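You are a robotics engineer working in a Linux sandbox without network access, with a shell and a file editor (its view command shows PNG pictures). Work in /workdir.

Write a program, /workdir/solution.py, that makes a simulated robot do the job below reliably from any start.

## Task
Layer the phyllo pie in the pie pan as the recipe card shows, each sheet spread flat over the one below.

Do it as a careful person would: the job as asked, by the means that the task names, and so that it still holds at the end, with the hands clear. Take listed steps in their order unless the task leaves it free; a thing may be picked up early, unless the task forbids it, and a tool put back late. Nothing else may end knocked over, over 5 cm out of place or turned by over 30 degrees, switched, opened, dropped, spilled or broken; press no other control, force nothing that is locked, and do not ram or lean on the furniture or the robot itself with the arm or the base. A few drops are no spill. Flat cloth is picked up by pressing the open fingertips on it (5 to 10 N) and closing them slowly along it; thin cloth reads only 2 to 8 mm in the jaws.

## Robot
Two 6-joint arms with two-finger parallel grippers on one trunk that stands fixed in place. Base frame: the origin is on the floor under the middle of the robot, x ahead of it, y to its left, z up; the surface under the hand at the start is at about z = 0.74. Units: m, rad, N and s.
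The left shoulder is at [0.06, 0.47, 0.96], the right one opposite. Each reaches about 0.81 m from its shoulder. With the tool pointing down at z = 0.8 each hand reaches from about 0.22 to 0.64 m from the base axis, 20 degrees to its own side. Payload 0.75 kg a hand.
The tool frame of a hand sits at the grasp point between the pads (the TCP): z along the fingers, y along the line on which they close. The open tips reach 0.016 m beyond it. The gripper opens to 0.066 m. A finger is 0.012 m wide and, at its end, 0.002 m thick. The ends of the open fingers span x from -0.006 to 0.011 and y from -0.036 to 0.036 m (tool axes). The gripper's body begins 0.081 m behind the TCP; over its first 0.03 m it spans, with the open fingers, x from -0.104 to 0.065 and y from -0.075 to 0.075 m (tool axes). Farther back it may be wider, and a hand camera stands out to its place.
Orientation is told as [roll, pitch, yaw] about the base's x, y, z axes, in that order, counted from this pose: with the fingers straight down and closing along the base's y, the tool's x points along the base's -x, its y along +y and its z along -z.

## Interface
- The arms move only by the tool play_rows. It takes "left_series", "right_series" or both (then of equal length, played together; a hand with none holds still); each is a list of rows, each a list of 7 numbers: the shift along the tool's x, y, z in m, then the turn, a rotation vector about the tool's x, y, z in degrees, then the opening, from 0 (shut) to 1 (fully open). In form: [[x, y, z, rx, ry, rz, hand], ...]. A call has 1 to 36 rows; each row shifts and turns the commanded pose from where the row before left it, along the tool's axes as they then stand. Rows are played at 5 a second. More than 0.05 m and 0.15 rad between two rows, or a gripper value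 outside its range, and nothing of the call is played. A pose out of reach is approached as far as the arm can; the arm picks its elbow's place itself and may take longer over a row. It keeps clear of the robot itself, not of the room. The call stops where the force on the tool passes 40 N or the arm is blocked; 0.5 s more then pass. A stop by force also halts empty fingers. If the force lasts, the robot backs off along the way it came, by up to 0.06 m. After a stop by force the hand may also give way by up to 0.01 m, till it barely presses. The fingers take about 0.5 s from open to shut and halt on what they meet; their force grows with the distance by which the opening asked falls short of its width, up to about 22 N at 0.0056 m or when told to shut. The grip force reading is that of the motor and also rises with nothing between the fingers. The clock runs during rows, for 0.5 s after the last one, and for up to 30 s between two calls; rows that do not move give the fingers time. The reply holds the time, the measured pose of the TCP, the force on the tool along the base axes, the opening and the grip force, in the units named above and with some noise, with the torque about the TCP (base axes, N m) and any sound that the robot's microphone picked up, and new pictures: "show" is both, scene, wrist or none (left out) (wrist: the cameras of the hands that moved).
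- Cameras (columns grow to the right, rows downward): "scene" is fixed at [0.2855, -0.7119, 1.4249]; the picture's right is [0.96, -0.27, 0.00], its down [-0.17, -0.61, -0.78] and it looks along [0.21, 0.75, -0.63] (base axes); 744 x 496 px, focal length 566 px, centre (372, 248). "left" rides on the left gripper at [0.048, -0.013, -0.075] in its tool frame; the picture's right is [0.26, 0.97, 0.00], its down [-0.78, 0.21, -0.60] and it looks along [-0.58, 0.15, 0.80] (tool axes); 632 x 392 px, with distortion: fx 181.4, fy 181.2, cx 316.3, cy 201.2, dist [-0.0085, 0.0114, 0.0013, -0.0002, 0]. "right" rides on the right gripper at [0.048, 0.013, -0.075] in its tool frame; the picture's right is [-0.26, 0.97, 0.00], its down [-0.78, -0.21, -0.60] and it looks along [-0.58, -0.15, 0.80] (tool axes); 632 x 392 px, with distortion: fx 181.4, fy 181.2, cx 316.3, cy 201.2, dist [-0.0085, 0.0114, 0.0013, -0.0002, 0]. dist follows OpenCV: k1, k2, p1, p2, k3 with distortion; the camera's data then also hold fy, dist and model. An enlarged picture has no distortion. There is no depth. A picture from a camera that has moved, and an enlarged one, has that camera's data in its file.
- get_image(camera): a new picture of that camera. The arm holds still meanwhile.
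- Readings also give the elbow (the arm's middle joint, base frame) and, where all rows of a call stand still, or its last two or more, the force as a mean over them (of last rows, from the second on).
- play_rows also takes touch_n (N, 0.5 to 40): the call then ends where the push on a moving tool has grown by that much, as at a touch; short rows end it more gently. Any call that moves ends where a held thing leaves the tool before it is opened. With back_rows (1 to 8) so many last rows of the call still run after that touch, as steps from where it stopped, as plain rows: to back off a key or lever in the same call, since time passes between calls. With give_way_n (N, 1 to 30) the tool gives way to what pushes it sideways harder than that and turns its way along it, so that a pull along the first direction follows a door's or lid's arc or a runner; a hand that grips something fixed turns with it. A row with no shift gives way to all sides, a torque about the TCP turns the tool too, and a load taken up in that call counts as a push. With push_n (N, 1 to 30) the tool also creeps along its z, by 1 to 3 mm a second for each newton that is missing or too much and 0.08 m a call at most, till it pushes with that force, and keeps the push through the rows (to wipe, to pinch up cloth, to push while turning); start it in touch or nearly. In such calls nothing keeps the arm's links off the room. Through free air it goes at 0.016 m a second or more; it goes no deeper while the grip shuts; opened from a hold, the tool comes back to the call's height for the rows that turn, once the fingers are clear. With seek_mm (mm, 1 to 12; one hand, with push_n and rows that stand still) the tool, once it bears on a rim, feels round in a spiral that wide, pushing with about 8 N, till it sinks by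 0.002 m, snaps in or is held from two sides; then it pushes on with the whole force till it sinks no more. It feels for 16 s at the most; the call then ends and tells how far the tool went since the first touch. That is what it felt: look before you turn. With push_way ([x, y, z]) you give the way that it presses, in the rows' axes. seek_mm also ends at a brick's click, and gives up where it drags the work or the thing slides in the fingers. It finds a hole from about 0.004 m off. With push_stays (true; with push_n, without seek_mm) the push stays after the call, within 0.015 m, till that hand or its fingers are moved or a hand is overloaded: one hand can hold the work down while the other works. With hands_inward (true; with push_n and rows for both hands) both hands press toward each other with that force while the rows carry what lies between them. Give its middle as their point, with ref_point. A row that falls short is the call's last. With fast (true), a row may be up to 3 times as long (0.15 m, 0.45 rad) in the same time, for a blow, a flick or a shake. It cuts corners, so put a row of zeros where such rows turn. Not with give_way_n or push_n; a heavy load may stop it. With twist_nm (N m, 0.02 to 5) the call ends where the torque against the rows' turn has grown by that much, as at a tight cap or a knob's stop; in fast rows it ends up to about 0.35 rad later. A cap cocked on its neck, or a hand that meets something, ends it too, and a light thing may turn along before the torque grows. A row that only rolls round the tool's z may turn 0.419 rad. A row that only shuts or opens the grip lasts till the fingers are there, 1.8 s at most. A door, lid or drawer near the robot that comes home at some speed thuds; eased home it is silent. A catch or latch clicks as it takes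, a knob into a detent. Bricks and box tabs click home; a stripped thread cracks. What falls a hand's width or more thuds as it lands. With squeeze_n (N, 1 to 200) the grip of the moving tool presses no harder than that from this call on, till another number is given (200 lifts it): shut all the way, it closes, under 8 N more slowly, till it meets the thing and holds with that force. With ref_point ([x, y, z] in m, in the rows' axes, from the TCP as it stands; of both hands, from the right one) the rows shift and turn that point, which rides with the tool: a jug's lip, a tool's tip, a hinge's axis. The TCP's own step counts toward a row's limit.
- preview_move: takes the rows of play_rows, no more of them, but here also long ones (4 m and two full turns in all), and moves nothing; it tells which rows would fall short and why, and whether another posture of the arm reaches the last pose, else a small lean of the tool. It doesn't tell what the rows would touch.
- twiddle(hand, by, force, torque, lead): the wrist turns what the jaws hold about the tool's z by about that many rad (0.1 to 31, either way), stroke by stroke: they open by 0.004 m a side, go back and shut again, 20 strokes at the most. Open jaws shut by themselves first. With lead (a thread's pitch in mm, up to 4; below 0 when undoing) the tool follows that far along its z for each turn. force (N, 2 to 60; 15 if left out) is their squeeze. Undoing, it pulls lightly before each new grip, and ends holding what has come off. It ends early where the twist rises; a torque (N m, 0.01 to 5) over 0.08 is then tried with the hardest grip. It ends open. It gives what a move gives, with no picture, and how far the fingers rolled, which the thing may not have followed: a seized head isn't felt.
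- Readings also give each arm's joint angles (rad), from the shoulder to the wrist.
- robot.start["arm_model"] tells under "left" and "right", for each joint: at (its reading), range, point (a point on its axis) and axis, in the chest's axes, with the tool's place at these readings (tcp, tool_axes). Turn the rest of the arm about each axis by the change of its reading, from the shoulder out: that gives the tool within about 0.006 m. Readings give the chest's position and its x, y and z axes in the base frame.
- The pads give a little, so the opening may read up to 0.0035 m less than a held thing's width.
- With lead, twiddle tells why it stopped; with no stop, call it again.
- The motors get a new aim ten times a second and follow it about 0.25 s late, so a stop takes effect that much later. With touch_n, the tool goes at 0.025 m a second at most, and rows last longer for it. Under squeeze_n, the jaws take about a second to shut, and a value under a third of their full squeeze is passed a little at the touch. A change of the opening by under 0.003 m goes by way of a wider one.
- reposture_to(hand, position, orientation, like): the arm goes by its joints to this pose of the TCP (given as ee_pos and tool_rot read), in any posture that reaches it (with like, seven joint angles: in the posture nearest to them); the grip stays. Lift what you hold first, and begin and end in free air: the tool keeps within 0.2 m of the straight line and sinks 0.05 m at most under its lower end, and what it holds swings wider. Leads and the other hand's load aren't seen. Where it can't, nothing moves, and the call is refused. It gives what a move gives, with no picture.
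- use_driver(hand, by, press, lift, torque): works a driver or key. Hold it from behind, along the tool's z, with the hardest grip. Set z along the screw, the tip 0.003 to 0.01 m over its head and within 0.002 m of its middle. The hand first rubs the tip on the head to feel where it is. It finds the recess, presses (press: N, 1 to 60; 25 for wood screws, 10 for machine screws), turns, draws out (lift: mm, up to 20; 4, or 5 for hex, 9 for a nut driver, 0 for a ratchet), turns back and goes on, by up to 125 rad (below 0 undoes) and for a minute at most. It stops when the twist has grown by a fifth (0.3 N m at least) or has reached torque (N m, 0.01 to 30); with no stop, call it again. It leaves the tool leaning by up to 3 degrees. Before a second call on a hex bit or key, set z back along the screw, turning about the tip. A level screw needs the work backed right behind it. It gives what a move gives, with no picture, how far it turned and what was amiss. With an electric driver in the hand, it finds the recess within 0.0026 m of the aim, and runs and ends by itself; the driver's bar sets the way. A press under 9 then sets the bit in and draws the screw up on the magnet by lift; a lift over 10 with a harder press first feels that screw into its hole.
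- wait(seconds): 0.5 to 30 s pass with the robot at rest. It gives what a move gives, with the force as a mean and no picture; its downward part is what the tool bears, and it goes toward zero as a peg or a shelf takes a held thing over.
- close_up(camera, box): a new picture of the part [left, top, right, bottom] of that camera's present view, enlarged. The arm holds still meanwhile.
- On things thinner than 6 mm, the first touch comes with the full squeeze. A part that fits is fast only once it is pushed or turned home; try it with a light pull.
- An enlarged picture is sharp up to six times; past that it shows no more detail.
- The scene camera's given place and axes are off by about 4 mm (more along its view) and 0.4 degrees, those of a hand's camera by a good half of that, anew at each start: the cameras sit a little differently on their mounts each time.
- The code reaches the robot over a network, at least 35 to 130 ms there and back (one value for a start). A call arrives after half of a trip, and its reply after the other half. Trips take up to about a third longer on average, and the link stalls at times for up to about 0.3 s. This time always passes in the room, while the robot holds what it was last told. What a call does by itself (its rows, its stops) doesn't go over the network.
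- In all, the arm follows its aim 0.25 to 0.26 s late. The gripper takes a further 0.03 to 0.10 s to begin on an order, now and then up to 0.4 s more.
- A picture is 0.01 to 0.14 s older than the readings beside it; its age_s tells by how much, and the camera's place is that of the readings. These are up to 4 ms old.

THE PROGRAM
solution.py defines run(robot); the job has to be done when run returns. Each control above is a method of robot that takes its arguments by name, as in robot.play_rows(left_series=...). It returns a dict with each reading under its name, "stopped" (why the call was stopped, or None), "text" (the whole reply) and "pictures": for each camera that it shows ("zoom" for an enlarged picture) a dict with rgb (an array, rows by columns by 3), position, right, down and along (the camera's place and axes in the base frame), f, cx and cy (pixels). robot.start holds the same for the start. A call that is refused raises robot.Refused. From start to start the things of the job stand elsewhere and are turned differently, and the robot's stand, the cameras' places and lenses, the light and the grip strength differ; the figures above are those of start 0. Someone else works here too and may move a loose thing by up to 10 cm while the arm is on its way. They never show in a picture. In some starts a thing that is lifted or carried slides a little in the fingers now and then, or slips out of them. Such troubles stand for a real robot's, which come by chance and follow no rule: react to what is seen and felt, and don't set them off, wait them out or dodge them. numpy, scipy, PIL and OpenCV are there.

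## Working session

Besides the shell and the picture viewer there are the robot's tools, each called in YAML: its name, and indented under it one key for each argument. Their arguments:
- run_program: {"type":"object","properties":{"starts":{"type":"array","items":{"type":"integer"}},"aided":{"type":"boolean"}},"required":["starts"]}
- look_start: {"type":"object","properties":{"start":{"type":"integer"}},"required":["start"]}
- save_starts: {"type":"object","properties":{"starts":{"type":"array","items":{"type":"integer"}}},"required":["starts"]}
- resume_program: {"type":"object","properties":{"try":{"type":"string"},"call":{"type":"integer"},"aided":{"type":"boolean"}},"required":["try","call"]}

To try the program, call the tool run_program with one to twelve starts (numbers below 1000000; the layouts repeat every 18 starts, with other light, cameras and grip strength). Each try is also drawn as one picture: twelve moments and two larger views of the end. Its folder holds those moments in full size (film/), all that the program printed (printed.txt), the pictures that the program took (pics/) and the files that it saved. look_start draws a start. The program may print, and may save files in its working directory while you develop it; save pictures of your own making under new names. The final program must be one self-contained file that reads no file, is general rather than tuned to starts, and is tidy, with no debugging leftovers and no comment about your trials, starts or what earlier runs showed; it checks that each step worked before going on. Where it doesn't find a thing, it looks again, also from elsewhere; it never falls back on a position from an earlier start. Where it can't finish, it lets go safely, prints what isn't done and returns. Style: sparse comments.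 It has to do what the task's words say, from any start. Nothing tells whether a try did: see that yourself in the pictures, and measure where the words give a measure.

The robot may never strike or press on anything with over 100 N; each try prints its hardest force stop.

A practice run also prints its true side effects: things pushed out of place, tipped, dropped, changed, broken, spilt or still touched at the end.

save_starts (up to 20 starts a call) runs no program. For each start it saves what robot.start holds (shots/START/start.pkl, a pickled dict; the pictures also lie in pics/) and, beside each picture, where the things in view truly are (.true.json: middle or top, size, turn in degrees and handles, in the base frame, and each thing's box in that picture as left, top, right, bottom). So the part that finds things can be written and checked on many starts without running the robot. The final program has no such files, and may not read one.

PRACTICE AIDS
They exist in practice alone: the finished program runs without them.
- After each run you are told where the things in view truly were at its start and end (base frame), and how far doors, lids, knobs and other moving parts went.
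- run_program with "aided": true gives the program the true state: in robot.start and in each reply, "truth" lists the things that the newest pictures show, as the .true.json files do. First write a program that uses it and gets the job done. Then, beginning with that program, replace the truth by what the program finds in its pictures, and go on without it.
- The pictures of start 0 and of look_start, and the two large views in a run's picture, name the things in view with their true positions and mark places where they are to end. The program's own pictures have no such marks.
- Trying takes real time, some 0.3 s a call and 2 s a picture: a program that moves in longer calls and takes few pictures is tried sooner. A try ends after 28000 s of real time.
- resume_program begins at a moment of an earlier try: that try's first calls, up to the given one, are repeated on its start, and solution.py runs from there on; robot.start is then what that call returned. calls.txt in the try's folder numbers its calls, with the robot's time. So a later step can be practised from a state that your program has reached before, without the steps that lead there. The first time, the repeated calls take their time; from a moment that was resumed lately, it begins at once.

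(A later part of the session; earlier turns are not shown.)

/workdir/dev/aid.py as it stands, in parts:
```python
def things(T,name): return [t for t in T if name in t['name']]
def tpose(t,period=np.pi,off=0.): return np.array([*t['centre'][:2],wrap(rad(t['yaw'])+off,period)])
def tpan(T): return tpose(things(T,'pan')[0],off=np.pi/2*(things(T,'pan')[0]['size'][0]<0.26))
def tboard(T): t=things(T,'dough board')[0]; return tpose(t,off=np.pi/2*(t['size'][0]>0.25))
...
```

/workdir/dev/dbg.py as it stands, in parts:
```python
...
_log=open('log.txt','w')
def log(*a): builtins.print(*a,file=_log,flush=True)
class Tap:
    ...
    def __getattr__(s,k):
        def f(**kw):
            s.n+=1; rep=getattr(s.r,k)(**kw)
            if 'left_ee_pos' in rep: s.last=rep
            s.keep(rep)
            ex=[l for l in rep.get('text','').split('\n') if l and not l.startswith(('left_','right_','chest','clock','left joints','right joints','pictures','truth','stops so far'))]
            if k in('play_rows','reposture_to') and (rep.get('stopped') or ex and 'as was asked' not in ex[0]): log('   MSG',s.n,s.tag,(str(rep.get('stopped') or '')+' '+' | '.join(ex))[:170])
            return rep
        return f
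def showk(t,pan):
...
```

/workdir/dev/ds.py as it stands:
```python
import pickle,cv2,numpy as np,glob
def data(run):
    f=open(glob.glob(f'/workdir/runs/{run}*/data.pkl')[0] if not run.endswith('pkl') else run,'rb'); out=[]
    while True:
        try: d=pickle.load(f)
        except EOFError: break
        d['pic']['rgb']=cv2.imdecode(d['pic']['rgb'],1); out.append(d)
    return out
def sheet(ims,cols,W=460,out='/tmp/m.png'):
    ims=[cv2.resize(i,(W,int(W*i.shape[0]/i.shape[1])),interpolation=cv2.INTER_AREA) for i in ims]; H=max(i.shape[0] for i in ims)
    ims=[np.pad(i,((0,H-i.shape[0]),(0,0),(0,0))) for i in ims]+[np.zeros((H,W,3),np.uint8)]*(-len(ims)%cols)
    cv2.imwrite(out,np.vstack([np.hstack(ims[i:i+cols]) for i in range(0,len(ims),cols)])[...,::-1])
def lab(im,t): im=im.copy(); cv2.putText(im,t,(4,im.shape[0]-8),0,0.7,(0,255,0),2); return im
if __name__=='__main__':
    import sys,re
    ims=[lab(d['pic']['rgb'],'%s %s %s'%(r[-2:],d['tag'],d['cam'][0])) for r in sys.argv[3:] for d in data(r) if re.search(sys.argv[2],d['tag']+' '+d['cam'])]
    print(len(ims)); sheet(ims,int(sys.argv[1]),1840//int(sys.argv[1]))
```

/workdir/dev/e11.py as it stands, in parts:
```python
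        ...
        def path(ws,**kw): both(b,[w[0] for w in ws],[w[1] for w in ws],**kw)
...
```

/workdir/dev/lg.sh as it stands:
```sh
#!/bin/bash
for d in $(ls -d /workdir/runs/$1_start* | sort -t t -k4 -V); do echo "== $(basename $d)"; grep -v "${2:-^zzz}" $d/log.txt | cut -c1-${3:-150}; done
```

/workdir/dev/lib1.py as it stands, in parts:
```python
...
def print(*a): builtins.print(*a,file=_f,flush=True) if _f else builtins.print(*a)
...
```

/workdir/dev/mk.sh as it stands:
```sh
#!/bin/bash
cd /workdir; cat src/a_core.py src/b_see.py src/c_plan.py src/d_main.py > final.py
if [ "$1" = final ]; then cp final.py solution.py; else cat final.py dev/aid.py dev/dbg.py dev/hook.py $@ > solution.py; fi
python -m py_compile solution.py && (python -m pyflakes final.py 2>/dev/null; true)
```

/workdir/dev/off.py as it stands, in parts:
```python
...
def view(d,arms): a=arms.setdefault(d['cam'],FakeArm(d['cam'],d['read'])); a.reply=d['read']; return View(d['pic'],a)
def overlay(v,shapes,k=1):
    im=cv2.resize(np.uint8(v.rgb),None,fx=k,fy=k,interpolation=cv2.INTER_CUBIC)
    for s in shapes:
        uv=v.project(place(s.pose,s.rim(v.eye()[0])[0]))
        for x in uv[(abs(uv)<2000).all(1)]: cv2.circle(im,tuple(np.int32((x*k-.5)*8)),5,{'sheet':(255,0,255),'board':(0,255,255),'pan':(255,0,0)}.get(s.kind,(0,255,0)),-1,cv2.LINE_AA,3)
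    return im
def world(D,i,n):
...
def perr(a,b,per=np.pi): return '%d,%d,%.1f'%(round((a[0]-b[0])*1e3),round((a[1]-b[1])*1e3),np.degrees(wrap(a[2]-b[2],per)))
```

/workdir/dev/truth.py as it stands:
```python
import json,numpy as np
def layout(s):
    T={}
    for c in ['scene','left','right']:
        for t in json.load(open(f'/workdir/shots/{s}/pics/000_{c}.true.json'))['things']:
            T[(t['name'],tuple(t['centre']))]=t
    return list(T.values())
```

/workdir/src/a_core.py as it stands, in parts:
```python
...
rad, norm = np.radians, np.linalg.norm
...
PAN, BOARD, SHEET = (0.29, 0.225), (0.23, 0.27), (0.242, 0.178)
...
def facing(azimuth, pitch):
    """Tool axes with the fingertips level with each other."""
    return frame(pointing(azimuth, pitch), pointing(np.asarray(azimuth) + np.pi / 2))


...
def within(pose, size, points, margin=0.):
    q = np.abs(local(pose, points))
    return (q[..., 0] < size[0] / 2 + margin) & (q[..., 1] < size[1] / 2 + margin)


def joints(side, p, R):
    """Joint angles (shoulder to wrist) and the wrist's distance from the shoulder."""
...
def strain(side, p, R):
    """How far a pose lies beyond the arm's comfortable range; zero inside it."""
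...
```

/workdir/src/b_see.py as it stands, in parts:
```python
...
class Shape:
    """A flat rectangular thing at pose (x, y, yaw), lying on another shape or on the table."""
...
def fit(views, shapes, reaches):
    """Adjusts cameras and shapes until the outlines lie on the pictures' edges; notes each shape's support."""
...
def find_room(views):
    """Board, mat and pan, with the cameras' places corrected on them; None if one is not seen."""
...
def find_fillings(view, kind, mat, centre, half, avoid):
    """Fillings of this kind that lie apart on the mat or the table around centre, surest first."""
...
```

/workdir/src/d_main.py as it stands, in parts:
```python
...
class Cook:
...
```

run_program:
  starts: [36,41,46,49]
  aided: true

```text
start 36: the program ran to its end; ended at 312 s after 165 calls; force stops 0; side effects: none; picture: runs/022_start36/film.png
truly, at the start (base frame, m): half phyllo sheet middle [0.427, -0.329, 0.77], its own corners [[0.341, -0.206, 0.763], [0.284, -0.375, 0.763], [0.514, -0.452, 0.77], [0.57, -0.283, 0.77]], 100% lying open; half phyllo sheet middle [0.438, -0.296, 0.77], its own corners [[0.352, -0.173, 0.762], [0.295, -0.342, 0.763], [0.525, -0.419, 0.771], [0.581, -0.25, 0.77]], 100% lying open; half phyllo sheet middle [0.449, -0.263, 0.77], its own corners [[0.363, -0.14, 0.762], [0.306, -0.309, 0.764], [0.536, -0.385, 0.771], [0.592, -0.217, 0.77]], 100% lying open; butter pat middle [0.549, 0.219, 0.753], turned -139.0 degrees; butter pat middle [0.591, 0.323, 0.749], turned 65.0 degrees; feta slice middle [0.331, 0.189, 0.745], turned 46.0 degrees; feta slice middle [0.307, 0.293, 0.745], turned -49.0 degrees; pie pan middle [0.462, -0.002, 0.752], turned -89.0 degrees; filling board middle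 [0.48, 0.272, 0.744], turned -65.0 degrees; dough board middle [0.457, -0.302, 0.755], turned -109.0 degrees
truly, at the end (base frame, m): half phyllo sheet middle [0.466, 0.006, 0.76], its own corners [[0.338, 0.081, 0.756], [0.361, -0.092, 0.76], [0.589, -0.071, 0.744], [0.572, 0.105, 0.744]], 99% lying open; half phyllo sheet middle [0.462, -0.009, 0.749], its own corners [[0.344, 0.083, 0.746], [0.338, -0.093, 0.745], [0.58, -0.101, 0.749], [0.585, 0.075, 0.744]], 100% lying open; half phyllo sheet middle [0.464, -0.019, 0.744], its own corners [[0.344, 0.07, 0.749], [0.341, -0.107, 0.744], [0.584, -0.107, 0.752], [0.586, 0.069, 0.744]], 100% lying open; pie pan middle [0.462, -0.002, 0.752], turned -89.0 degrees

start 41: the program ran to its end; ended at 127 s after 81 calls; force stops 0; side effects: none; picture: runs/022_start41/film.png
truly, at the start (base frame, m): half phyllo sheet middle [0.387, -0.363, 0.77], its own corners [[0.263, -0.279, 0.763], [0.27, -0.457, 0.763], [0.512, -0.447, 0.77], [0.504, -0.269, 0.77]], 100% lying open; half phyllo sheet middle [0.385, -0.328, 0.77], its own corners [[0.262, -0.244, 0.762], [0.269, -0.422, 0.763], [0.51, -0.412, 0.771], [0.503, -0.234, 0.77]], 100% lying open; half phyllo sheet middle [0.384, -0.293, 0.77], its own corners [[0.26, -0.209, 0.762], [0.267, -0.387, 0.764], [0.509, -0.377, 0.771], [0.501, -0.199, 0.77]], 100% lying open; butter pat middle [0.285, 0.137, 0.745], turned -105.0 degrees; butter pat middle [0.582, 0.34, 0.753], turned -33.0 degrees; feta slice middle [0.321, 0.291, 0.745], turned -64.0 degrees; feta slice middle [0.578, 0.145, 0.753], turned -166.0 degrees; pie pan middle [0.472, -0.051, 0.752], turned -90.0 degrees; dough board middle [0.405, -0.327, 0.755], turned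 -88.0 degrees; filling board middle [0.511, 0.243, 0.744], turned -91.0 degrees
truly, at the end (base frame, m): half phyllo sheet middle [0.386, -0.363, 0.77], its own corners [[0.262, -0.279, 0.763], [0.27, -0.457, 0.762], [0.511, -0.447, 0.77], [0.504, -0.269, 0.77]], 100% lying open; half phyllo sheet middle [0.385, -0.328, 0.77], its own corners [[0.262, -0.243, 0.762], [0.268, -0.421, 0.763], [0.51, -0.413, 0.771], [0.503, -0.235, 0.77]], 100% lying open; half phyllo sheet middle [0.487, -0.06, 0.745], its own corners [[0.374, 0.036, 0.744], [0.359, -0.139, 0.744], [0.601, -0.158, 0.745], [0.612, 0.018, 0.756]], 100% lying open; butter pat middle [0.285, 0.137, 0.745], turned -105.0 degrees; butter pat middle [0.582, 0.34, 0.753], turned -33.0 degrees; feta slice middle [0.321, 0.291, 0.745], turned -64.0 degrees; feta slice middle [0.578, 0.145, 0.753], turned -166.0 degrees; pie pan middle [0.472, -0.051, 0.752], turned -90.0 degrees; filling board middle [0.511, 0.243, 0.744], turned -91.0 degrees; sesame tin middle [0.845, 0.34, 0.804], turned -80.0 degrees; olive oil bottle middle [0.835, 0.45, 0.885], turned -77.0 degrees; recipe card middle [0.783, -0.019, 0.873], turned -85.0 degrees
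Stopped: cannot bring the butter into the pan. Not done: butter, sheet, feta, sheet.

start 46: the program ran to its end; ended at 300 s after 154 calls; force stops 0; side effects: none; picture: runs/022_start46/film.png
truly, at the start (base frame, m): half phyllo sheet middle [0.473, -0.261, 0.77], its own corners [[0.387, -0.138, 0.763], [0.33, -0.307, 0.763], [0.559, -0.385, 0.77], [0.616, -0.217, 0.77]], 100% lying open; half phyllo sheet middle [0.484, -0.228, 0.77], its own corners [[0.399, -0.105, 0.762], [0.341, -0.274, 0.763], [0.57, -0.352, 0.771], [0.628, -0.183, 0.77]], 100% lying open; half phyllo sheet middle [0.495, -0.195, 0.77], its own corners [[0.41, -0.072, 0.762], [0.352, -0.24, 0.764], [0.581, -0.319, 0.771], [0.639, -0.15, 0.77]], 100% lying open; butter pat middle [0.449, 0.283, 0.753], turned -161.0 degrees; butter pat middle [0.602, 0.287, 0.745], turned -123.0 degrees; feta slice middle [0.56, 0.393, 0.751], turned 132.0 degrees; feta slice middle [0.371, 0.487, 0.75], turned -51.0 degrees; pie pan middle [0.533, 0.085, 0.752], turned -97.0 degrees; filling board middle [0.441, 0.361, 0.744], turned -90.0 degrees; dough board middle [0.503, -0.235, 0.755], turned -109.0 degrees
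truly, at the end (base frame, m): half phyllo sheet middle [0.513, 0.077, 0.76], its own corners [[0.415, 0.189, 0.762], [0.385, 0.017, 0.783], [0.61, -0.033, 0.76], [0.649, 0.135, 0.748]], 100% lying open; half phyllo sheet middle [0.545, 0.076, 0.749], its own corners [[0.431, 0.171, 0.759], [0.418, -0.003, 0.746], [0.659, -0.021, 0.744], [0.672, 0.155, 0.744]], 100% lying open; half phyllo sheet middle [0.533, 0.078, 0.745], its own corners [[0.427, 0.179, 0.761], [0.401, 0.005, 0.745], [0.643, -0.025, 0.744], [0.664, 0.151, 0.744]], 100% lying open; pie pan middle [0.533, 0.085, 0.752], turned -97.0 degrees

start 49: the program ran to its end; ended at 257 s after 134 calls; force stops 0; side effects: none; picture: runs/022_start49/film.png
truly, at the start (base frame, m): half phyllo sheet middle [0.479, -0.186, 0.77], its own corners [[0.339, -0.133, 0.763], [0.387, -0.304, 0.763], [0.62, -0.239, 0.77], [0.572, -0.067, 0.77]], 100% lying open; half phyllo sheet middle [0.47, -0.152, 0.77], its own corners [[0.33, -0.099, 0.762], [0.378, -0.27, 0.763], [0.611, -0.205, 0.771], [0.562, -0.033, 0.77]], 100% lying open; half phyllo sheet middle [0.46, -0.118, 0.77], its own corners [[0.32, -0.065, 0.762], [0.368, -0.237, 0.764], [0.601, -0.171, 0.771], [0.553, 0.0, 0.77]], 100% lying open; butter pat middle [0.391, 0.333, 0.753], turned -59.0 degrees; butter pat middle [0.378, 0.539, 0.749], turned 2.0 degrees; feta slice middle [0.311, 0.43, 0.753], turned 143.0 degrees; feta slice middle [0.435, 0.435, 0.753], turned -124.0 degrees; pie pan middle [0.45, 0.163, 0.752], turned -94.0 degrees; dough board middle [0.489, -0.147, 0.755], turned -74.0 degrees; filling board middle [0.372, 0.422, 0.744], turned -91.0 degrees
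truly, at the end (base frame, m): half phyllo sheet middle [0.559, -0.104, 0.765], its own corners [[0.591, 0.042, 0.763], [0.429, -0.031, 0.77], [0.532, -0.251, 0.77], [0.684, -0.178, 0.74]], 100% lying open; half phyllo sheet middle [0.471, 0.177, 0.752], its own corners [[0.337, 0.242, 0.758], [0.368, 0.069, 0.745], [0.605, 0.113, 0.767], [0.57, 0.282, 0.767]], 100% lying open; half phyllo sheet middle [0.465, 0.145, 0.744], its own corners [[0.351, 0.24, 0.747], [0.339, 0.064, 0.746], [0.581, 0.048, 0.744], [0.592, 0.226, 0.744]], 100% lying open; feta slice middle [0.4, 0.172, 0.76], turned 86.0 degrees; feta slice middle [0.502, 0.165, 0.76], turned 176.0 degrees; pie pan middle [0.45, 0.163, 0.752], turned -94.0 degrees
```

```bash
cd /workdir && bash dev/lg.sh 021
```

```text
ls: cannot access '/workdir/runs/021_start*': No such file or directory
```

```bash
cd /workdir && bash dev/lg.sh 022 zzz 170
```

```text
== 022_start36
room pan -6,0,0 board ? mat ?
   look s OK sup 0.92 err 2,-1,-0 pan 0,-2,-0 tw [ 1.2  0.8 -1.5] sh [-2  1 -1]
   look s OK sup 0.93 err 2,-1,0 pan -1,-2,-0 tw [ 1.3  0.8 -1.7] sh [-2  1 -1]
sheet r-1 c 17 s10,45 g10,35 e30,40 w 1.2
  => LAID open 1.00 short 0 mid -3,-16 yaw -1 z [4 0 0 0] t 48
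   look b OK sup 0.80 err 1,1,1 pan 0,0,0 tw [-0.9 -0.7  2.6] sh [1 2 0]
   look b OK sup 0.84 err 1,1,1 pan 0,0,0 tw [-0.8 -0.7  3.3] sh [ 1  2 -1]
butter 0 c-3 pitch 80 w 32.7
  => PUT [-49  -1   5] tilt 0 out 0.63
   look b OK sup 0.56 err 5,1,4 pan 0,-1,-0 tw [-0.6 -0.   3.6] sh [ 1  1 -2]
   look b OK sup 0.53 err 5,1,5 pan 0,-1,-0 tw [-0.5  0.3  3.8] sh [ 1  1 -1]
butter 14 c-2 pitch 68 w 33.4
  => PUT [48  1  5] tilt 0 out 0.64
   look s OK sup 0.90 err 1,-3,-0 pan 4,1,-0 tw [-1.6 -0.2 -2.4] sh [-1  0 -2]
   look s OK sup 0.84 err 2,-3,-0 pan 3,1,0 tw [-1.4  0.1 -2.1] sh [ 0  0 -3]
sheet r+1 c 10 s0,35 g10,30 e30,35 w 1.4
  => LAID open 1.00 short -4 mid -2,-5 yaw -2 z [19  1  1  0] t 159
   look f OK sup 0.91 err 1,1,1 pan 3,2,0 tw [-1.2  0.6  3.4] sh [ 1  1 -1]
   look f OK sup 0.81 err 0,0,0 pan 4,2,1 tw [0.7 1.1 3.7] sh [ 1  2 -1]
   MSG 93 22close stopped in row 6 (left hand): the held thing left the tool; the commanded pose is now the measured one stopped in row 6 (left hand): the held thing left
feta 0 MISSED w 31.5
  => PUT [-132  189    1] tilt 0 out 0.01
   look f OK sup 0.87 err 1,1,-0 pan 4,2,0 tw [-1.   0.4  3.6] sh [ 2  1 -1]
   look f OK sup 0.83 err 0,0,-1 pan 4,2,1 tw [1.1 1.  4. ] sh [ 1  2 -1]
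feta 0 c-3 pitch 80 w 39.9
  => PUT [-46  -2  16] tilt 0 out 0.08
   look f OK sup 0.87 err 3,2,0 pan 4,1,-0 tw [1.  0.9 3.1] sh [ 0  1 -1]
   look f OK sup 0.91 err 3,2,0 pan 4,1,-0 tw [1. 1. 3.] sh [ 0  1 -1]
feta 0 MISSED w 29.7
  => PUT [-46  -2  16] tilt 0 out 0.00
   look f OK sup 0.87 err 3,2,0 pan 5,1,0 tw [0.9 0.9 2.9] sh [ 0  1 -1]
   look f OK sup 0.89 err 3,2,-0 pan 5,1,0 tw [1. 1. 3.] sh [ 0  1 -1]
feta 0 c-1 pitch 60 w 41.7
  => PUT [56 -1 16] tilt 0 out 0.08
   look s OK sup 0.95 err 2,-3,-0 pan 4,1,-0 tw [-1.6 -0.1 -2.5] sh [ 0  0 -1]
   look s OK sup 0.91 err 2,-3,-0 pan 3,2,0 tw [-1.5  0.2 -2.1] sh [ 0  0 -2]
sheet r+1 c 10 s0,35 g10,30 e30,25 w 1.6
  => LAID open 0.99 short -12 mid 3,8 yaw 5 z [12 16  0  0] t 312
end t 312
== 022_start41
room pan 9,-5,-2 board ? mat ?
   look s OK sup 0.95 err -9,-1,-2 pan 3,-5,-2 tw [0.4 1.9 0. ] sh [ 1 -1 -1]
   look s OK sup 0.88 err -8,-2,-3 pan 3,-6,-3 tw [0.3 2.1 0.6] sh [ 1 -1  0]
sheet r+1 c 63 s-90,58 g-40,65 e-20,40 w 1.4
  => LAID open 1.00 short -3 mid 15,-10 yaw -4 z [ 0  0  1 12] t 49
   look b BAD sup 0.11 err 20,-11,-13 pan 1,-9,-3 tw [-0.2  0.1  0.2] sh [1 1 0]
butter 0 MISSED w 65.7
  => PUT [-187  188    1] tilt 0 out 0.05
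   look b BAD sup 0.11 err 21,-10,-11 pan 2,-8,-2 tw [-0.3  0.1  0.2] sh [1 1 0]
butter 0 MISSED w 66.0
  => PUT [-187  188    1] tilt 0 out 0.03
   look b BAD sup 0.07 err 22,-11,-6 pan 2,-9,-3 tw [-0.4  0.2  0.2] sh [0 1 0]
butter 0 MISSED w 65.4
  => PUT [-187  188    1] tilt 0 out 0.04
   look b BAD sup 0.07 err 22,-10,-7 pan 2,-9,-3 tw [-0.3  0.1  0.2] sh [1 1 0]
butter 0 MISSED w 65.9
  => PUT [-187  188    1] tilt 0 out 0.03
   look b BAD sup 0.09 err 23,-13,-11 pan 4,-9,-3 tw [-0.3  0.3  0.2] sh [0 1 0]
butter 0 MISSED w 65.8
  => PUT [-187  188    1] tilt 0 out 0.03
   look b BAD sup 0.07 err 22,-11,-9 pan 2,-9,-3 tw [-0.1  0.1  0. ] sh [0 1 0]
butter 0 MISSED w 65.8
  => PUT [-187  188    1] tilt 0 out 0.04
   look b BAD sup 0.09 err 24,-13,-11 pan 4,-9,-3 tw [-0.4  0.3  0.3] sh [0 1 0]
butter 0 MISSED w 65.9
Stopped: cannot bring the butter into the pan. Not done: butter, sheet, feta, sheet.
end t 127
== 022_start46
room pan -2,2,0 board ? mat ?
   look s OK sup 0.94 err 8,6,1 pan 5,7,2 tw [-0.6  0.3  3.2] sh [-3 -2  2]
   look s OK sup 0.93 err 9,4,0 pan 7,6,2 tw [-0.4 -0.6  3.5] sh [-3 -1  2]
sheet l-1 c 12 s-20,40 g-10,35 e10,40 w 1.6
  => LAID open 1.00 short -3 mid 2,1 yaw 3 z [23  1  0  2] t 48
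   look b OK sup 0.73 err 2,1,-1 pan 0,-1,-0 tw [-2.   1.6  3.7] sh [1 1 3]
   look b OK sup 0.82 err 1,0,-1 pan -1,-1,-0 tw [-0.7  1.   4.7] sh [1 1 2]
butter 0 c-3 pitch 90 w 32.3
  => PUT [-54  -2   5] tilt 0 out 0.55
   look b OK sup 0.82 err 3,2,-1 pan -1,0,-0 tw [-0.7  0.2  4. ] sh [1 0 1]
   look b OK sup 0.89 err 4,2,-0 pan -1,0,-0 tw [-0.8 -0.1  3.8] sh [1 0 1]
butter 0 c-2 pitch 70 w 32.8
  => PUT [44 -5  5] tilt 0 out 0.55
   look s OK sup 0.94 err 6,4,-0 pan 7,6,1 tw [-1.  -0.1  3.7] sh [-3 -3  1]
   look s OK sup 0.89 err 7,4,0 pan 8,5,1 tw [-0.7 -0.1  3.9] sh [-3 -2  2]
sheet l-1 c 14 s-20,40 g-10,35 e10,35 w 1.0
  => LAID open 1.00 short -3 mid 9,5 yaw 8 z [24  1  0 11] t 156
   look f OK sup 0.89 err 3,2,-0 pan 0,-2,0 tw [1.  1.5 3.1] sh [1 3 2]
   look f OK sup 0.85 err 3,2,-0 pan 0,-1,0 tw [1.  1.5 3.3] sh [1 3 2]
   MSG 93 22close stopped in row 6 (left hand): the held thing left the tool; the commanded pose is now the measured one stopped in row 6 (left hand): the held thing left
feta 7 c-3 pitch 85 w 42.2
  => PUT [ -8 314   7] tilt 7 out 0.02
   look f OK sup 0.79 err 0,3,0 pan 0,1,0 tw [-0.8 -0.2  2.6] sh [1 2 3]
   look f OK sup 0.85 err 1,4,1 pan 1,1,0 tw [-1.  -1.   2.7] sh [1 0 3]
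feta 7 c-3 pitch 86 w 41.4
  => PUT [-46  -1  16] tilt 1 out 0.09
   look f OK sup 0.89 err 0,6,0 pan 0,4,1 tw [-0.6 -2.6  2.6] sh [1 0 4]
   look f OK sup 0.85 err 0,6,1 pan 0,4,1 tw [-0.6 -2.3  2.5] sh [2 0 4]
feta 7 c-2 pitch 70 w 39.2
  => PUT [51 -1 16] tilt 0 out 0.08
   look s OK sup 0.94 err 9,4,0 pan 9,8,1 tw [0.9 0.3 3.4] sh [-3 -3  3]
   look s OK sup 0.92 err 8,3,-0 pan 10,6,1 tw [1.1 1.  3.6] sh [-3 -2  2]
sheet l+1 c 19 s-30,40 g-20,40 e-30,40 w 1.5
  => LAID open 1.00 short -10 mid -17,-10 yaw -6 z [18 39 16  4] t 300
end t 300
== 022_start49
room pan 0,0,0 board ? mat ?
   look s OK sup 0.93 err -4,1,0 pan -7,0,0 tw [-0.8  2.   0.2] sh [4 0 2]
   look s OK sup 0.96 err -4,1,1 pan -8,0,1 tw [-0.4  2.1  0.2] sh [4 0 2]
sheet l-1 c 14 s-20,58 g-10,40 e-20,45 w 1.1
  => LAID open 1.00 short -1 mid 14,-17 yaw 1 z [3 3 0 0] t 48
   look b OK sup 0.64 err -1,4,4 pan -1,1,0 tw [0.1 1.9 0.6] sh [-1  1  0]
   look b OK sup 0.56 err -1,3,4 pan -1,1,0 tw [0.2 1.8 0.5] sh [-1  0  0]
butter 14 c-3 pitch 82 w 33.8
  => PUT [-50   3   5] tilt 0 out 0.59
   look b OK sup 0.80 err 1,-1,1 pan 1,0,0 tw [-0.2 -2.1  0.5] sh [-1  1  1]
   look b OK sup 0.80 err 1,0,1 pan 1,0,0 tw [-0.7 -2.2  0.8] sh [-1  1  0]
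butter 0 c-3 pitch 90 w 33.0
  => PUT [53  4  5] tilt 0 out 0.63
   look s OK sup 0.92 err -4,0,-1 pan -3,0,-1 tw [-0.9  1.2  0.9] sh [4 1 1]
   look s OK sup 0.86 err -3,1,-0 pan -4,0,-0 tw [-0.4  1.9  0.8] sh [4 0 2]
sheet l-1 c 13 s-30,51 g-30,40 e-30,45 w 1.8
  => LAID open 1.00 short -7 mid 20,14 yaw 14 z [35 10 19 23] t 158
   look f OK sup 0.87 err 0,2,1 pan 1,2,0 tw [ 1.9 -0.5  0.5] sh [0 0 1]
   look f OK sup 0.91 err -1,2,1 pan 1,3,0 tw [ 2.  -0.8  0.5] sh [ 0 -1  0]
feta 0 c-3 pitch 90 w 40.1
  => PUT [-51   5  16] tilt 0 out 0.08
   look f OK sup 0.89 err 3,1,1 pan 3,1,0 tw [ 0.1 -2.4  0.6] sh [0 0 1]
   look f OK sup 0.87 err 3,1,1 pan 3,1,0 tw [-0.1 -2.3  0.6] sh [0 0 0]
feta 0 c-3 pitch 90 w 40.4
  => PUT [52  6 16] tilt 0 out 0.08
   look s OK sup 0.92 err -3,-2,0 pan -3,-2,-0 tw [ 0.3 -1.2 -0. ] sh [ 4  3 -4]
   look s OK sup 0.94 err -3,-2,0 pan -4,-1,-0 tw [ 0.1 -1.5  0.4] sh [ 4  2 -2]
sheet l+1 c 22 s-60,45 g-60,45 e-90,35 w 1.3
  => LAID open 1.00 short -6 mid 127,-259 yaw -62 z [19 26 26 -4] t 257
end t 257
```

```bash
cd /workdir && ls runs/022_start49 runs/022_start49/film && tail -22 runs/022_start49/calls.txt | cut -c1-200; python - <<'E'
import sys; sys.path.insert(0,'dev')
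from ds import *
ims=[]
for n in (36,46,49):
    D=[d for d in data('022_start%d'%n) if 'survey' in d['tag']]
    ims+=[lab(d['pic']['rgb'][:230,100:540],'%d %s %s'%(n,d['tag'],d['cam'][0])) for d in D[:2]+D[-2:]]
sheet(ims,4,460)
E
```

```text
runs/022_start49:
calls.txt
data.pkl
film
film.png
log.txt
pics
printed.txt
solution.py

runs/022_start49/film:
00_0s.png
01_18s.png
02_39s.png
03_61s.png
04_78s.png
05_96s.png
06_108s.png
07_131s.png
08_156s.png
09_187s.png
10_222s.png
11_257s.png
113 218.0 s play_rows
114 220.1 s play_rows
115 222.1 s reposture_to
116 226.5 s play_rows
117 226.7 s get_image
118 226.8 s get_image
119 231.4 s reposture_to
120 233.4 s play_rows
121 233.6 s get_image
122 235.6 s play_rows
123 235.7 s get_image
124 237.6 s play_rows
125 239.2 s play_rows
126 242.4 s play_rows
127 243.4 s play_rows
128 247.1 s play_rows
129 250.3 s play_rows
130 254.1 s play_rows
131 255.9 s reposture_to
132 257.0 s play_rows
133 257.1 s get_image
134 257.2 s get_image
```

View /tmp/m.png

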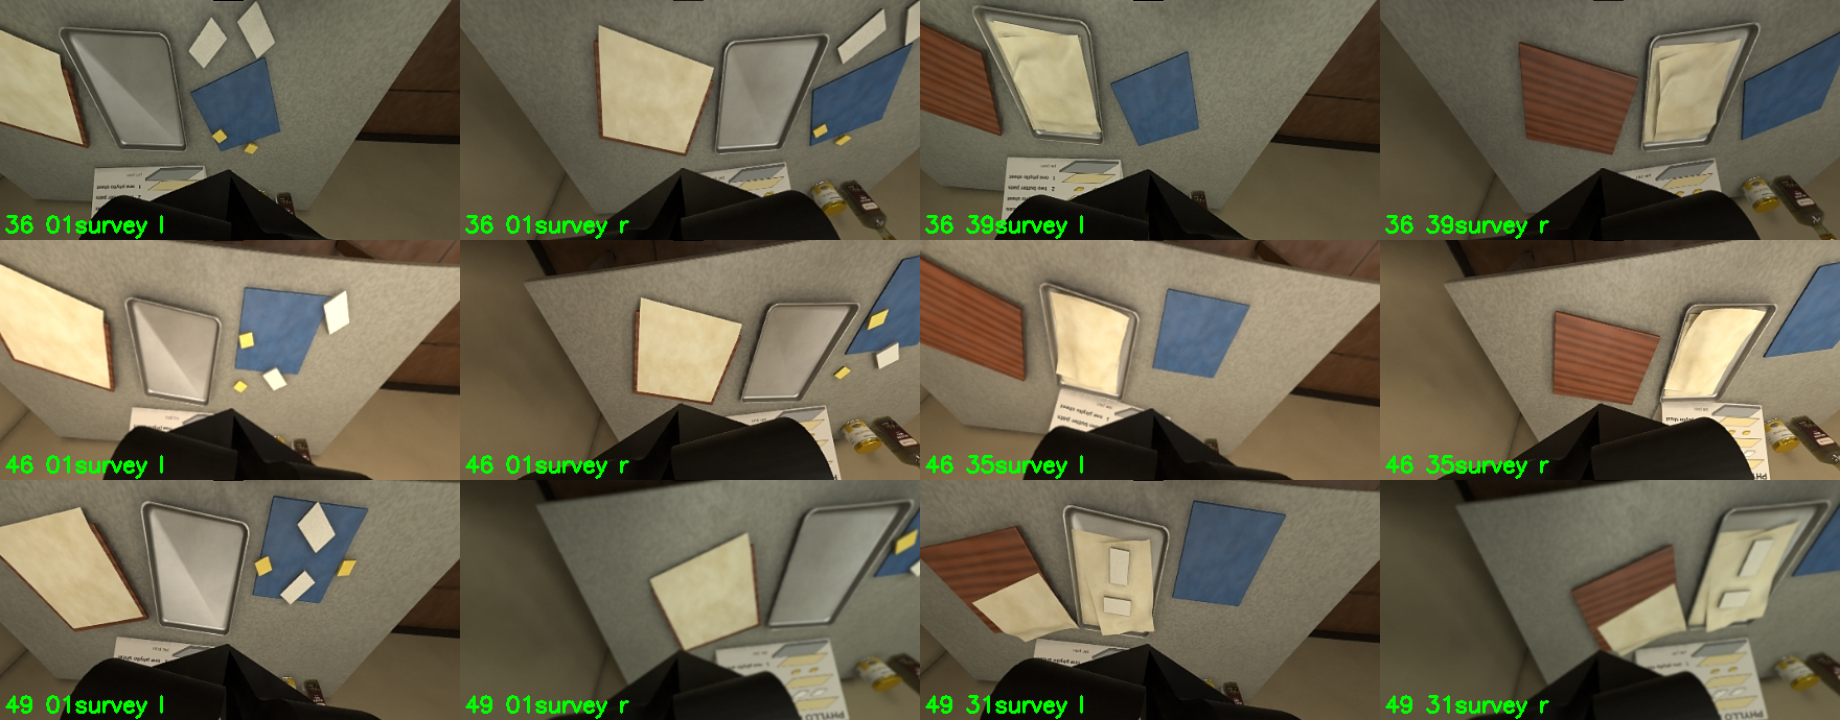

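```bash
cd /workdir && sed -n 84,96p runs/022_start36/calls.txt | tr '\n' ';'; sed -n 108,126p runs/022_start36/calls.txt | tr '\n' ';'; python - <<'E'
s=open('dev/dbg.py').read()
s=s.replace("            return rep\n        return f","""            if k=='play_rows':
                h='left' if 'left_series' in kw else 'right'
                builtins.print(s.n,s.tag,h[0],len(kw[h+'_series']),'t%.1f'%rep['clock'],'p',(np.array(rep[h+'_ee_pos'])*1e3).round().astype(int),'F',np.round(rep[h+'_ft_force']).astype(int),'w %.1f gf %.1f'%(rep[h+'_width']*1e3,rep[h+'_grasp_force']),'ask %.2f'%kw[h+'_series'][-1][6],' | '.join(ex)[:200] if ex and 'as was asked' not in ex[0] or len(ex)>1 else '',file=_calls,flush=True)
            return rep
        return f""").replace("def log(","_calls=open('rows.txt','w')\ndef log(")
open('dev/dbg.py','w').write(s)
E
cat > dev/res.py <<'E'
RECIPE=('feta',)
_init=Cook.__init__
def _i(s,r): _init(s,r); s.level=0.756
Cook.__init__=_i
E
dev/mk.sh dev/res.py
```

```text
84 160.3 s get_image;85 164.7 s reposture_to;86 166.5 s play_rows;87 166.5 s get_image;88 168.6 s play_rows;89 168.7 s get_image;90 170.2 s play_rows;91 171.6 s play_rows;92 175.3 s play_rows;93 177.0 s play_rows;94 179.3 s reposture_to;95 180.1 s play_rows;96 180.1 s get_image;108 202.2 s play_rows;109 203.6 s play_rows;110 205.5 s play_rows;111 207.4 s reposture_to;112 211.6 s play_rows;113 211.6 s get_image;114 211.7 s get_image;115 216.7 s reposture_to;116 218.6 s play_rows;117 218.7 s get_image;118 220.6 s play_rows;119 220.6 s get_image;120 222.0 s play_rows;121 223.3 s play_rows;122 230.3 s play_rows;123 232.3 s play_rows;124 235.3 s reposture_to;125 236.1 s play_rows;126 236.2 s get_image;
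```

resume_program:
  try: "022_start36"
  call: 80
  aided: true

```text
start 36: the program ran to its end; ended at 227 s after 38 calls; force stops 0; side effects: none; picture: runs/023_start36/film.png
truly, at the start (base frame, m): half phyllo sheet middle [0.427, -0.329, 0.77], its own corners [[0.341, -0.206, 0.763], [0.284, -0.375, 0.763], [0.514, -0.452, 0.77], [0.57, -0.283, 0.77]], 100% lying open; half phyllo sheet middle [0.438, -0.296, 0.77], its own corners [[0.352, -0.173, 0.762], [0.295, -0.342, 0.763], [0.525, -0.419, 0.771], [0.581, -0.25, 0.77]], 100% lying open; half phyllo sheet middle [0.449, -0.263, 0.77], its own corners [[0.363, -0.14, 0.762], [0.306, -0.309, 0.764], [0.536, -0.385, 0.771], [0.592, -0.217, 0.77]], 100% lying open; butter pat middle [0.549, 0.219, 0.753], turned -139.0 degrees; butter pat middle [0.591, 0.323, 0.749], turned 65.0 degrees; feta slice middle [0.331, 0.189, 0.745], turned 46.0 degrees; feta slice middle [0.307, 0.293, 0.745], turned -49.0 degrees; pie pan middle [0.462, -0.002, 0.752], turned -89.0 degrees; filling board middle [0.48, 0.272, 0.744], turned -65.0 degrees; dough board middle [0.457, -0.302, 0.755], turned -109.0 degrees
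truly, at the end (base frame, m): half phyllo sheet middle [0.427, -0.328, 0.77], its own corners [[0.342, -0.205, 0.762], [0.284, -0.373, 0.762], [0.513, -0.451, 0.77], [0.57, -0.283, 0.77]], 100% lying open; half phyllo sheet middle [0.459, -0.008, 0.749], its own corners [[0.341, 0.083, 0.746], [0.337, -0.093, 0.745], [0.577, -0.1, 0.748], [0.583, 0.075, 0.744]], 100% lying open; half phyllo sheet middle [0.462, -0.019, 0.744], its own corners [[0.342, 0.07, 0.748], [0.341, -0.107, 0.744], [0.583, -0.107, 0.75], [0.584, 0.07, 0.744]], 100% lying open; feta slice middle [0.416, -0.004, 0.76], turned 2.0 degrees; feta slice middle [0.514, -0.003, 0.76], turned 1.0 degrees; pie pan middle [0.462, -0.002, 0.752], turned -89.0 degrees; recipe card middle [0.792, -0.036, 0.873], turned -85.0 degrees; filling board middle [0.476, 0.274, 0.744], turned -65.0 degrees; dough board middle [0.457, -0.302, 0.755], turned -109.0 degrees
```

```bash
cd /workdir; ls -dt runs/* | head -1; d=$(ls -dt runs/* | head -1); cat $d/log.txt | cut -c1-150; cut -c1-190 $d/rows.txt
```

```text
runs/023_start36
room pan 5,2,0 board ? mat ?
   look f OK sup 0.89 err 0,0,1 pan 6,3,1 tw [-1.1  0.6  2.8] sh [ 1  1 -1]
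   look f OK sup 0.89 err 0,0,1 pan 4,2,1 tw [0.6 1.2 3.4] sh [ 1  1 -1]
feta 0 c-3 pitch 80 w 38.9
  => PUT [-46   0  16] tilt 0 out 0.08
   look f OK sup 0.85 err 3,1,0 pan 4,-1,-0 tw [0.6 0.7 3.4] sh [ 0  1 -1]
   look f OK sup 0.89 err 3,2,0 pan 4,-1,-0 tw [1.1 1.  3.2] sh [ 1  1 -1]
feta 0 c-1 pitch 60 w 39.0
end t 227
2 01survey l 1 t160.4 p [ 270  239 1234] F [-1  2 -4] w 0.2 gf 18.9 ask 0.00 
4 01survey r 1 t162.0 p [ 272 -236 1234] F [2 4 5] w 0.2 gf 18.2 ask 0.00 
8 02close l 6 t168.1 p [331 191 828] F [ 0 -1  2] w 66.3 gf 0.1 ask 1.00 
10 03close l 3 t170.2 p [328 190 789] F [1 0 1] w 66.3 gf 0.0 ask 1.00 
12 04close l 1 t171.6 p [329 190 778] F [1 0 2] w 66.3 gf 0.1 ask 1.00 
13 04close l 4 t173.0 p [328 190 758] F [0 0 4] w 66.3 gf 0.1 ask 1.00 
14 04close l 8 t177.1 p [327 189 758] F [0 1 4] w 38.6 gf 3.2 ask 0.00 
15 04close l 6 t178.8 p [330 186 849] F [ 0 -1 -4] w 38.9 gf 3.9 ask 0.00 
16 04close l 12 t181.8 p [416   1 803] F [ 1 -1  2] w 38.9 gf 4.0 ask 0.00 
17 04close l 6 t183.6 p [415   0 775] F [1 0 1] w 38.9 gf 4.0 ask 0.00 
18 04close l 3 t184.8 p [415   0 775] F [1 0 2] w 57.8 gf 0.1 ask 0.88 
19 04close l 7 t186.8 p [417  -5 879] F [ 1 -2 -3] w 57.8 gf 0.1 ask 0.88 
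21 05survey l 1 t192.8 p [ 272  237 1234] F [ 0 -1 -2] w 0.0 gf 0.1 ask 0.00 
25 06close l 7 t199.5 p [315 299 827] F [1 0 2] w 66.0 gf 0.0 ask 1.00 
27 07close l 3 t201.3 p [314 298 788] F [2 0 1] w 66.0 gf 0.1 ask 1.00 
29 08close l 1 t202.7 p [313 297 777] F [2 0 2] w 66.0 gf 0.1 ask 1.00 
30 08close l 4 t204.1 p [312 298 759] F [-4  1  6] w 65.6 gf 0.1 ask 1.00 
31 08close l 8 t211.1 p [313 297 759] F [-1  2  9] w 61.2 gf 3.0 ask 0.00 
32 08close l 1 t212.8 p [314 297 760] F [2 0 1] w 44.3 gf 3.5 ask 0.00 
33 08close l 8 t215.6 p [313 298 760] F [2 0 0] w 39.0 gf 3.8 ask 0.00 
34 08close l 6 t217.4 p [315 297 846] F [ 0 -1 -3] w 39.0 gf 3.4 ask 0.00 
35 08close l 18 t221.6 p [515   4 798] F [1 0 1] w 39.0 gf 3.6 ask 0.00 
36 08close l 6 t223.4 p [516   3 776] F [-6  6  4] w 39.0 gf 4.1 ask 0.00 
37 08close l 3 t224.8 p [517   3 776] F [-1  3  2] w 58.1 gf 0.6 ask 0.88 
38 08close l 7 t226.7 p [519   1 879] F [ 1 -2 -2] w 58.1 gf 0.1 ask 0.88 
```

```bash
cd /workdir && python - <<'E'
exec(open('/workdir/dev/off.py').read())
for x,y,z,az,pi in ((0.27,0.24,1.24,-10,72),(0.25,0.24,1.24,-10,74),(0.24,0.24,1.22,-10,75),(0.24,0.24,1.24,-10,73),(0.23,0.24,1.25,-10,72),(0.24,0.3,1.2,5,80),(0.24,0.3,1.15,5,80),(0.3,0.2,1.2,-20,60),(0.3,0.4,1.2,10,66)):
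    p,R=np.array([x,y,z]),facing(rad(az),rad(pi)); q,r=joints('left',p,R); cam=p+R@[.048,-.013,-.075]; h=cam[2]-0.75
    print((x,y,z,az,pi),np.degrees(q),'%.2f'%r,'%.1f'%strain('left',p,R),'near %.3f far %.3f'%(cam[0]+h*np.tan(rad(90-pi-11)),cam[0]+h*np.tan(rad(90-pi+23))))
E
python dev/ds.py 3 '0[3-6](survey|close) left' 022_start41
```

```text
(0.27, 0.24, 1.24, -10, 72) [ 55.8  -8.6  65.4 -13.6 109.9  39.6] 0.54 0.0 near 0.267 far 0.675
(0.25, 0.24, 1.24, -10, 74) [ 58.4  -9.6  65.9 -12.9 112.3  42.3] 0.54 0.0 near 0.230 far 0.626
(0.24, 0.24, 1.22, -10, 75) [ 59.7 -12.3  73.  -12.1 109.1  44.7] 0.52 0.0 near 0.210 far 0.587
(0.24, 0.24, 1.24, -10, 73) [ 60.9 -11.1  67.7 -14.1 111.8  44.3] 0.53 0.0 near 0.229 far 0.631
(0.23, 0.24, 1.25, -10, 72) [ 63.5 -11.2  65.7 -15.7 113.7  45.7] 0.54 0.0 near 0.228 far 0.644
(0.24, 0.3, 1.2, 5, 80) [ 49.9 -19.3  82.8  -8.7 110.5  51.5] 0.49 0.0 near 0.172 far 0.516
(0.24, 0.3, 1.15, 5, 80) [ 49.9 -22.8  96.   -8.3 100.9  52.9] 0.45 0.0 near 0.173 far 0.483
(0.3, 0.2, 1.2, -20, 60) [ 58.2 -11.8  80.9 -18.   86.7  35.4] 0.50 0.0 near 0.390 far 0.873
(0.3, 0.4, 1.2, 10, 66) [ 27.7 -28.3  92.7 -14.5  96.1  33.7] 0.46 0.0 near 0.344 far 0.764
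2
```

View /tmp/m.png

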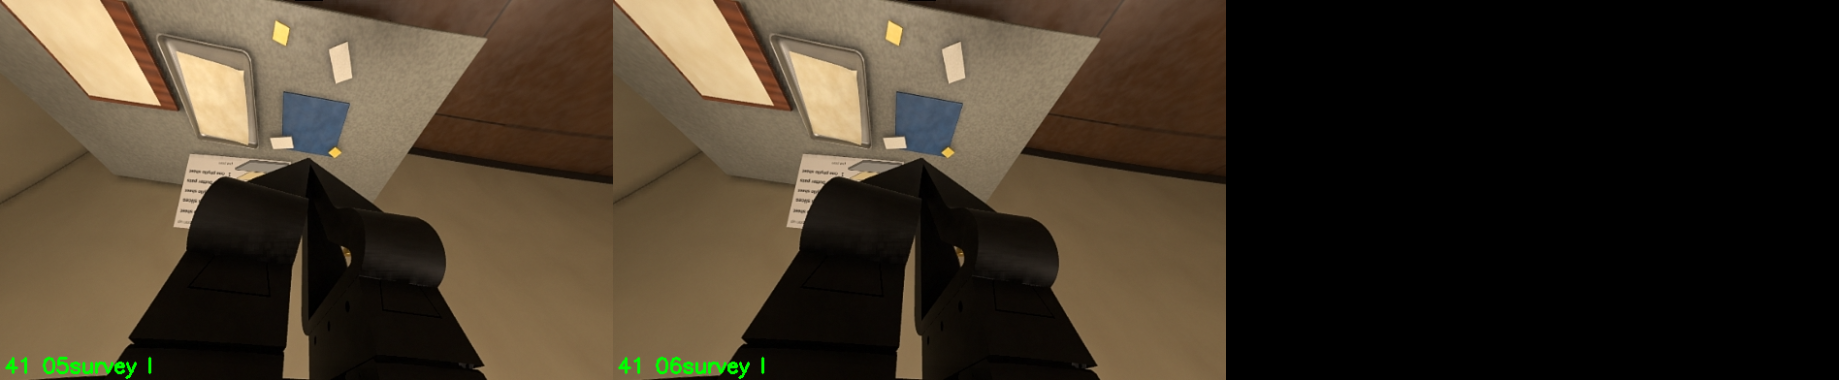

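```bash
cd /workdir && cat >> dev/off.py <<'E'
def tshapes(T):
    T=[t for t in T if 'centre' in t]
    board=Shape('board',tboard(T)); mat=Shape('mat',tpose(things(T,'filling board')[0])); pan=Shape('pan',tpan(T))
    F=[Shape(k,tpose(t,off=np.pi/2),mat) for k in('butter','feta') for t in things(T,k) if not within(pan.pose,PAN,np.array(t['centre']))]
    return [board,mat,pan]+F
def truefix(v,S,reaches=(12,6,3,3)):
    for s in S: s.doubt=s.doubt*1e-4
    v.doubt=v.doubt*np.repeat([1,2],3); v.supports=None; fit([v],S,reaches)
E
cat > /tmp/a.py <<'E'
exec(open('/workdir/dev/off.py').read())
ims=[]
for n in (41,36,46,49):
    D=data('022_start%d'%n); ds={d['cam']:d for d in D if d['tag']=='01survey'}; arms={}; T=world(D,3,n)
    V=[view(ds[c],arms) for c in('left','right')]
    room=find_room(V); F=[x for k in('butter','feta') for x in find_fillings(V[0],k,room[1],(0.48,0.3),0.42,[room[0],room[2]])]; fit(V,F+room,(4,3))
    S=tshapes(T)
    print(n,*[x.kind[0]+' '+perr(x.pose,min([s for s in S if s.kind==x.kind],key=lambda s:norm((s.pose-x.pose)[:2])).pose,np.pi/2)+' %.1f'%x.support for x in room+F])
    if n==41: ims+=[overlay(v,room+F,2)[:440,100:1000] for v in V]
    for v in V:
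        f=v.fix.copy(); truefix(v,tshapes(T)); print('   ',np.degrees(f[:3]),f[3:]*1e3,'true',np.degrees(v.fix[:3]),v.fix[3:]*1e3,v.supports)
        if n==41: ims.append(overlay(v,S,2)[:440,100:1000])
mont(ims,2,900)
E
python /tmp/a.py
```

```text
41 b -3,-5,-1.4 0.8 m 17,-6,-1.2 0.8 p 8,-6,-2.2 0.8 b 22,-5,-13.8 0.8 f 13,-8,-1.6 0.9 f 16,0,-1.3 0.9
    [-1.8  2.2  0.8] [-0.1  2.   0.7] true [-2.1  3.1  2.6] [-6.4  2.   0.8] [0.9 0.8 0.9 0.8 0.7 0.8 0.9]
    [-0.8 -0.3 -0.9] [ 0.1 -1.8 -2.2] true [-0.9 -0.3  1.1] [ 1.4 -0.9 -5. ] [0.7 0.7 0.7 0.6 0.6 0.8 0.9]
36 b -4,-2,0.9 0.7 m -5,2,0.2 0.9 p -7,0,0.2 1.0 b -7,2,-6.5 0.8 b -5,2,0.6 0.9 f -6,0,0.8 0.9 f -7,2,0.6 0.9
    [ 1.9 -0.1 -1.8] [0.6 2.1 1.2] true [ 1.9 -0.5 -2. ] [ 3.9  1.2 -1.7] [0.7 0.8 0.9 0.8 0.8 0.9 0.9]
    [0.8 0.2 3.4] [-0.8 -2.2  1. ] true [ 0.6 -0.3  3.1] [ 0.2  0.6 -1.7] [0.7 0.8 0.9 0.8 0.5 0.9 0.8]
46 b -4,-1,0.1 0.7 m -2,2,-0.4 0.8 p -5,2,0.5 1.0 b -3,2,3.3 0.8 b -3,3,1.9 0.8 f -3,3,-0.8 0.9 f -3,1,0.1 0.9 f 195,-477,-42.9 0.5
    [ 1.1 -2.   0. ] [-0.5  0.4  3.6] true [ 1.2 -2.3  0.1] [ 0.6 -3.1  1.9] [0.7 0.7 0.9 0.7 0.8 0.9 0.9]
    [ 1.   0.6 -1. ] [ 0.2 -0.5 -1.4] true [ 1.   0.2 -0.9] [ 1.5 -1.2 -5.4] [0.7 0.8 0.9 0.9 0.8 0.9 0.8]
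49 b 2,3,0.5 0.7 m -7,2,0.8 0.8 p -4,2,0.7 1.0 b -6,6,1.0 0.7 b -4,3,2.7 0.8 f -7,0,1.3 0.9 f -6,3,1.5 0.9
    [2.1 0.3 1.5] [ 0.5  1.5 -0.7] true [1.9 0.  0.6] [ 2.1  3.8 -2.8] [0.7 0.9 0.9 0.8 0.7 0.9 0.9]
    [ 1.6  3.2 -0.4] [-0.5 -1.9 -1.3] true [ 1.9  3.2 -0.9] [-0.8 -4.2 -3.7] [0.7 0.6 0.9 0.7 0.2 0.7 0.8]
```

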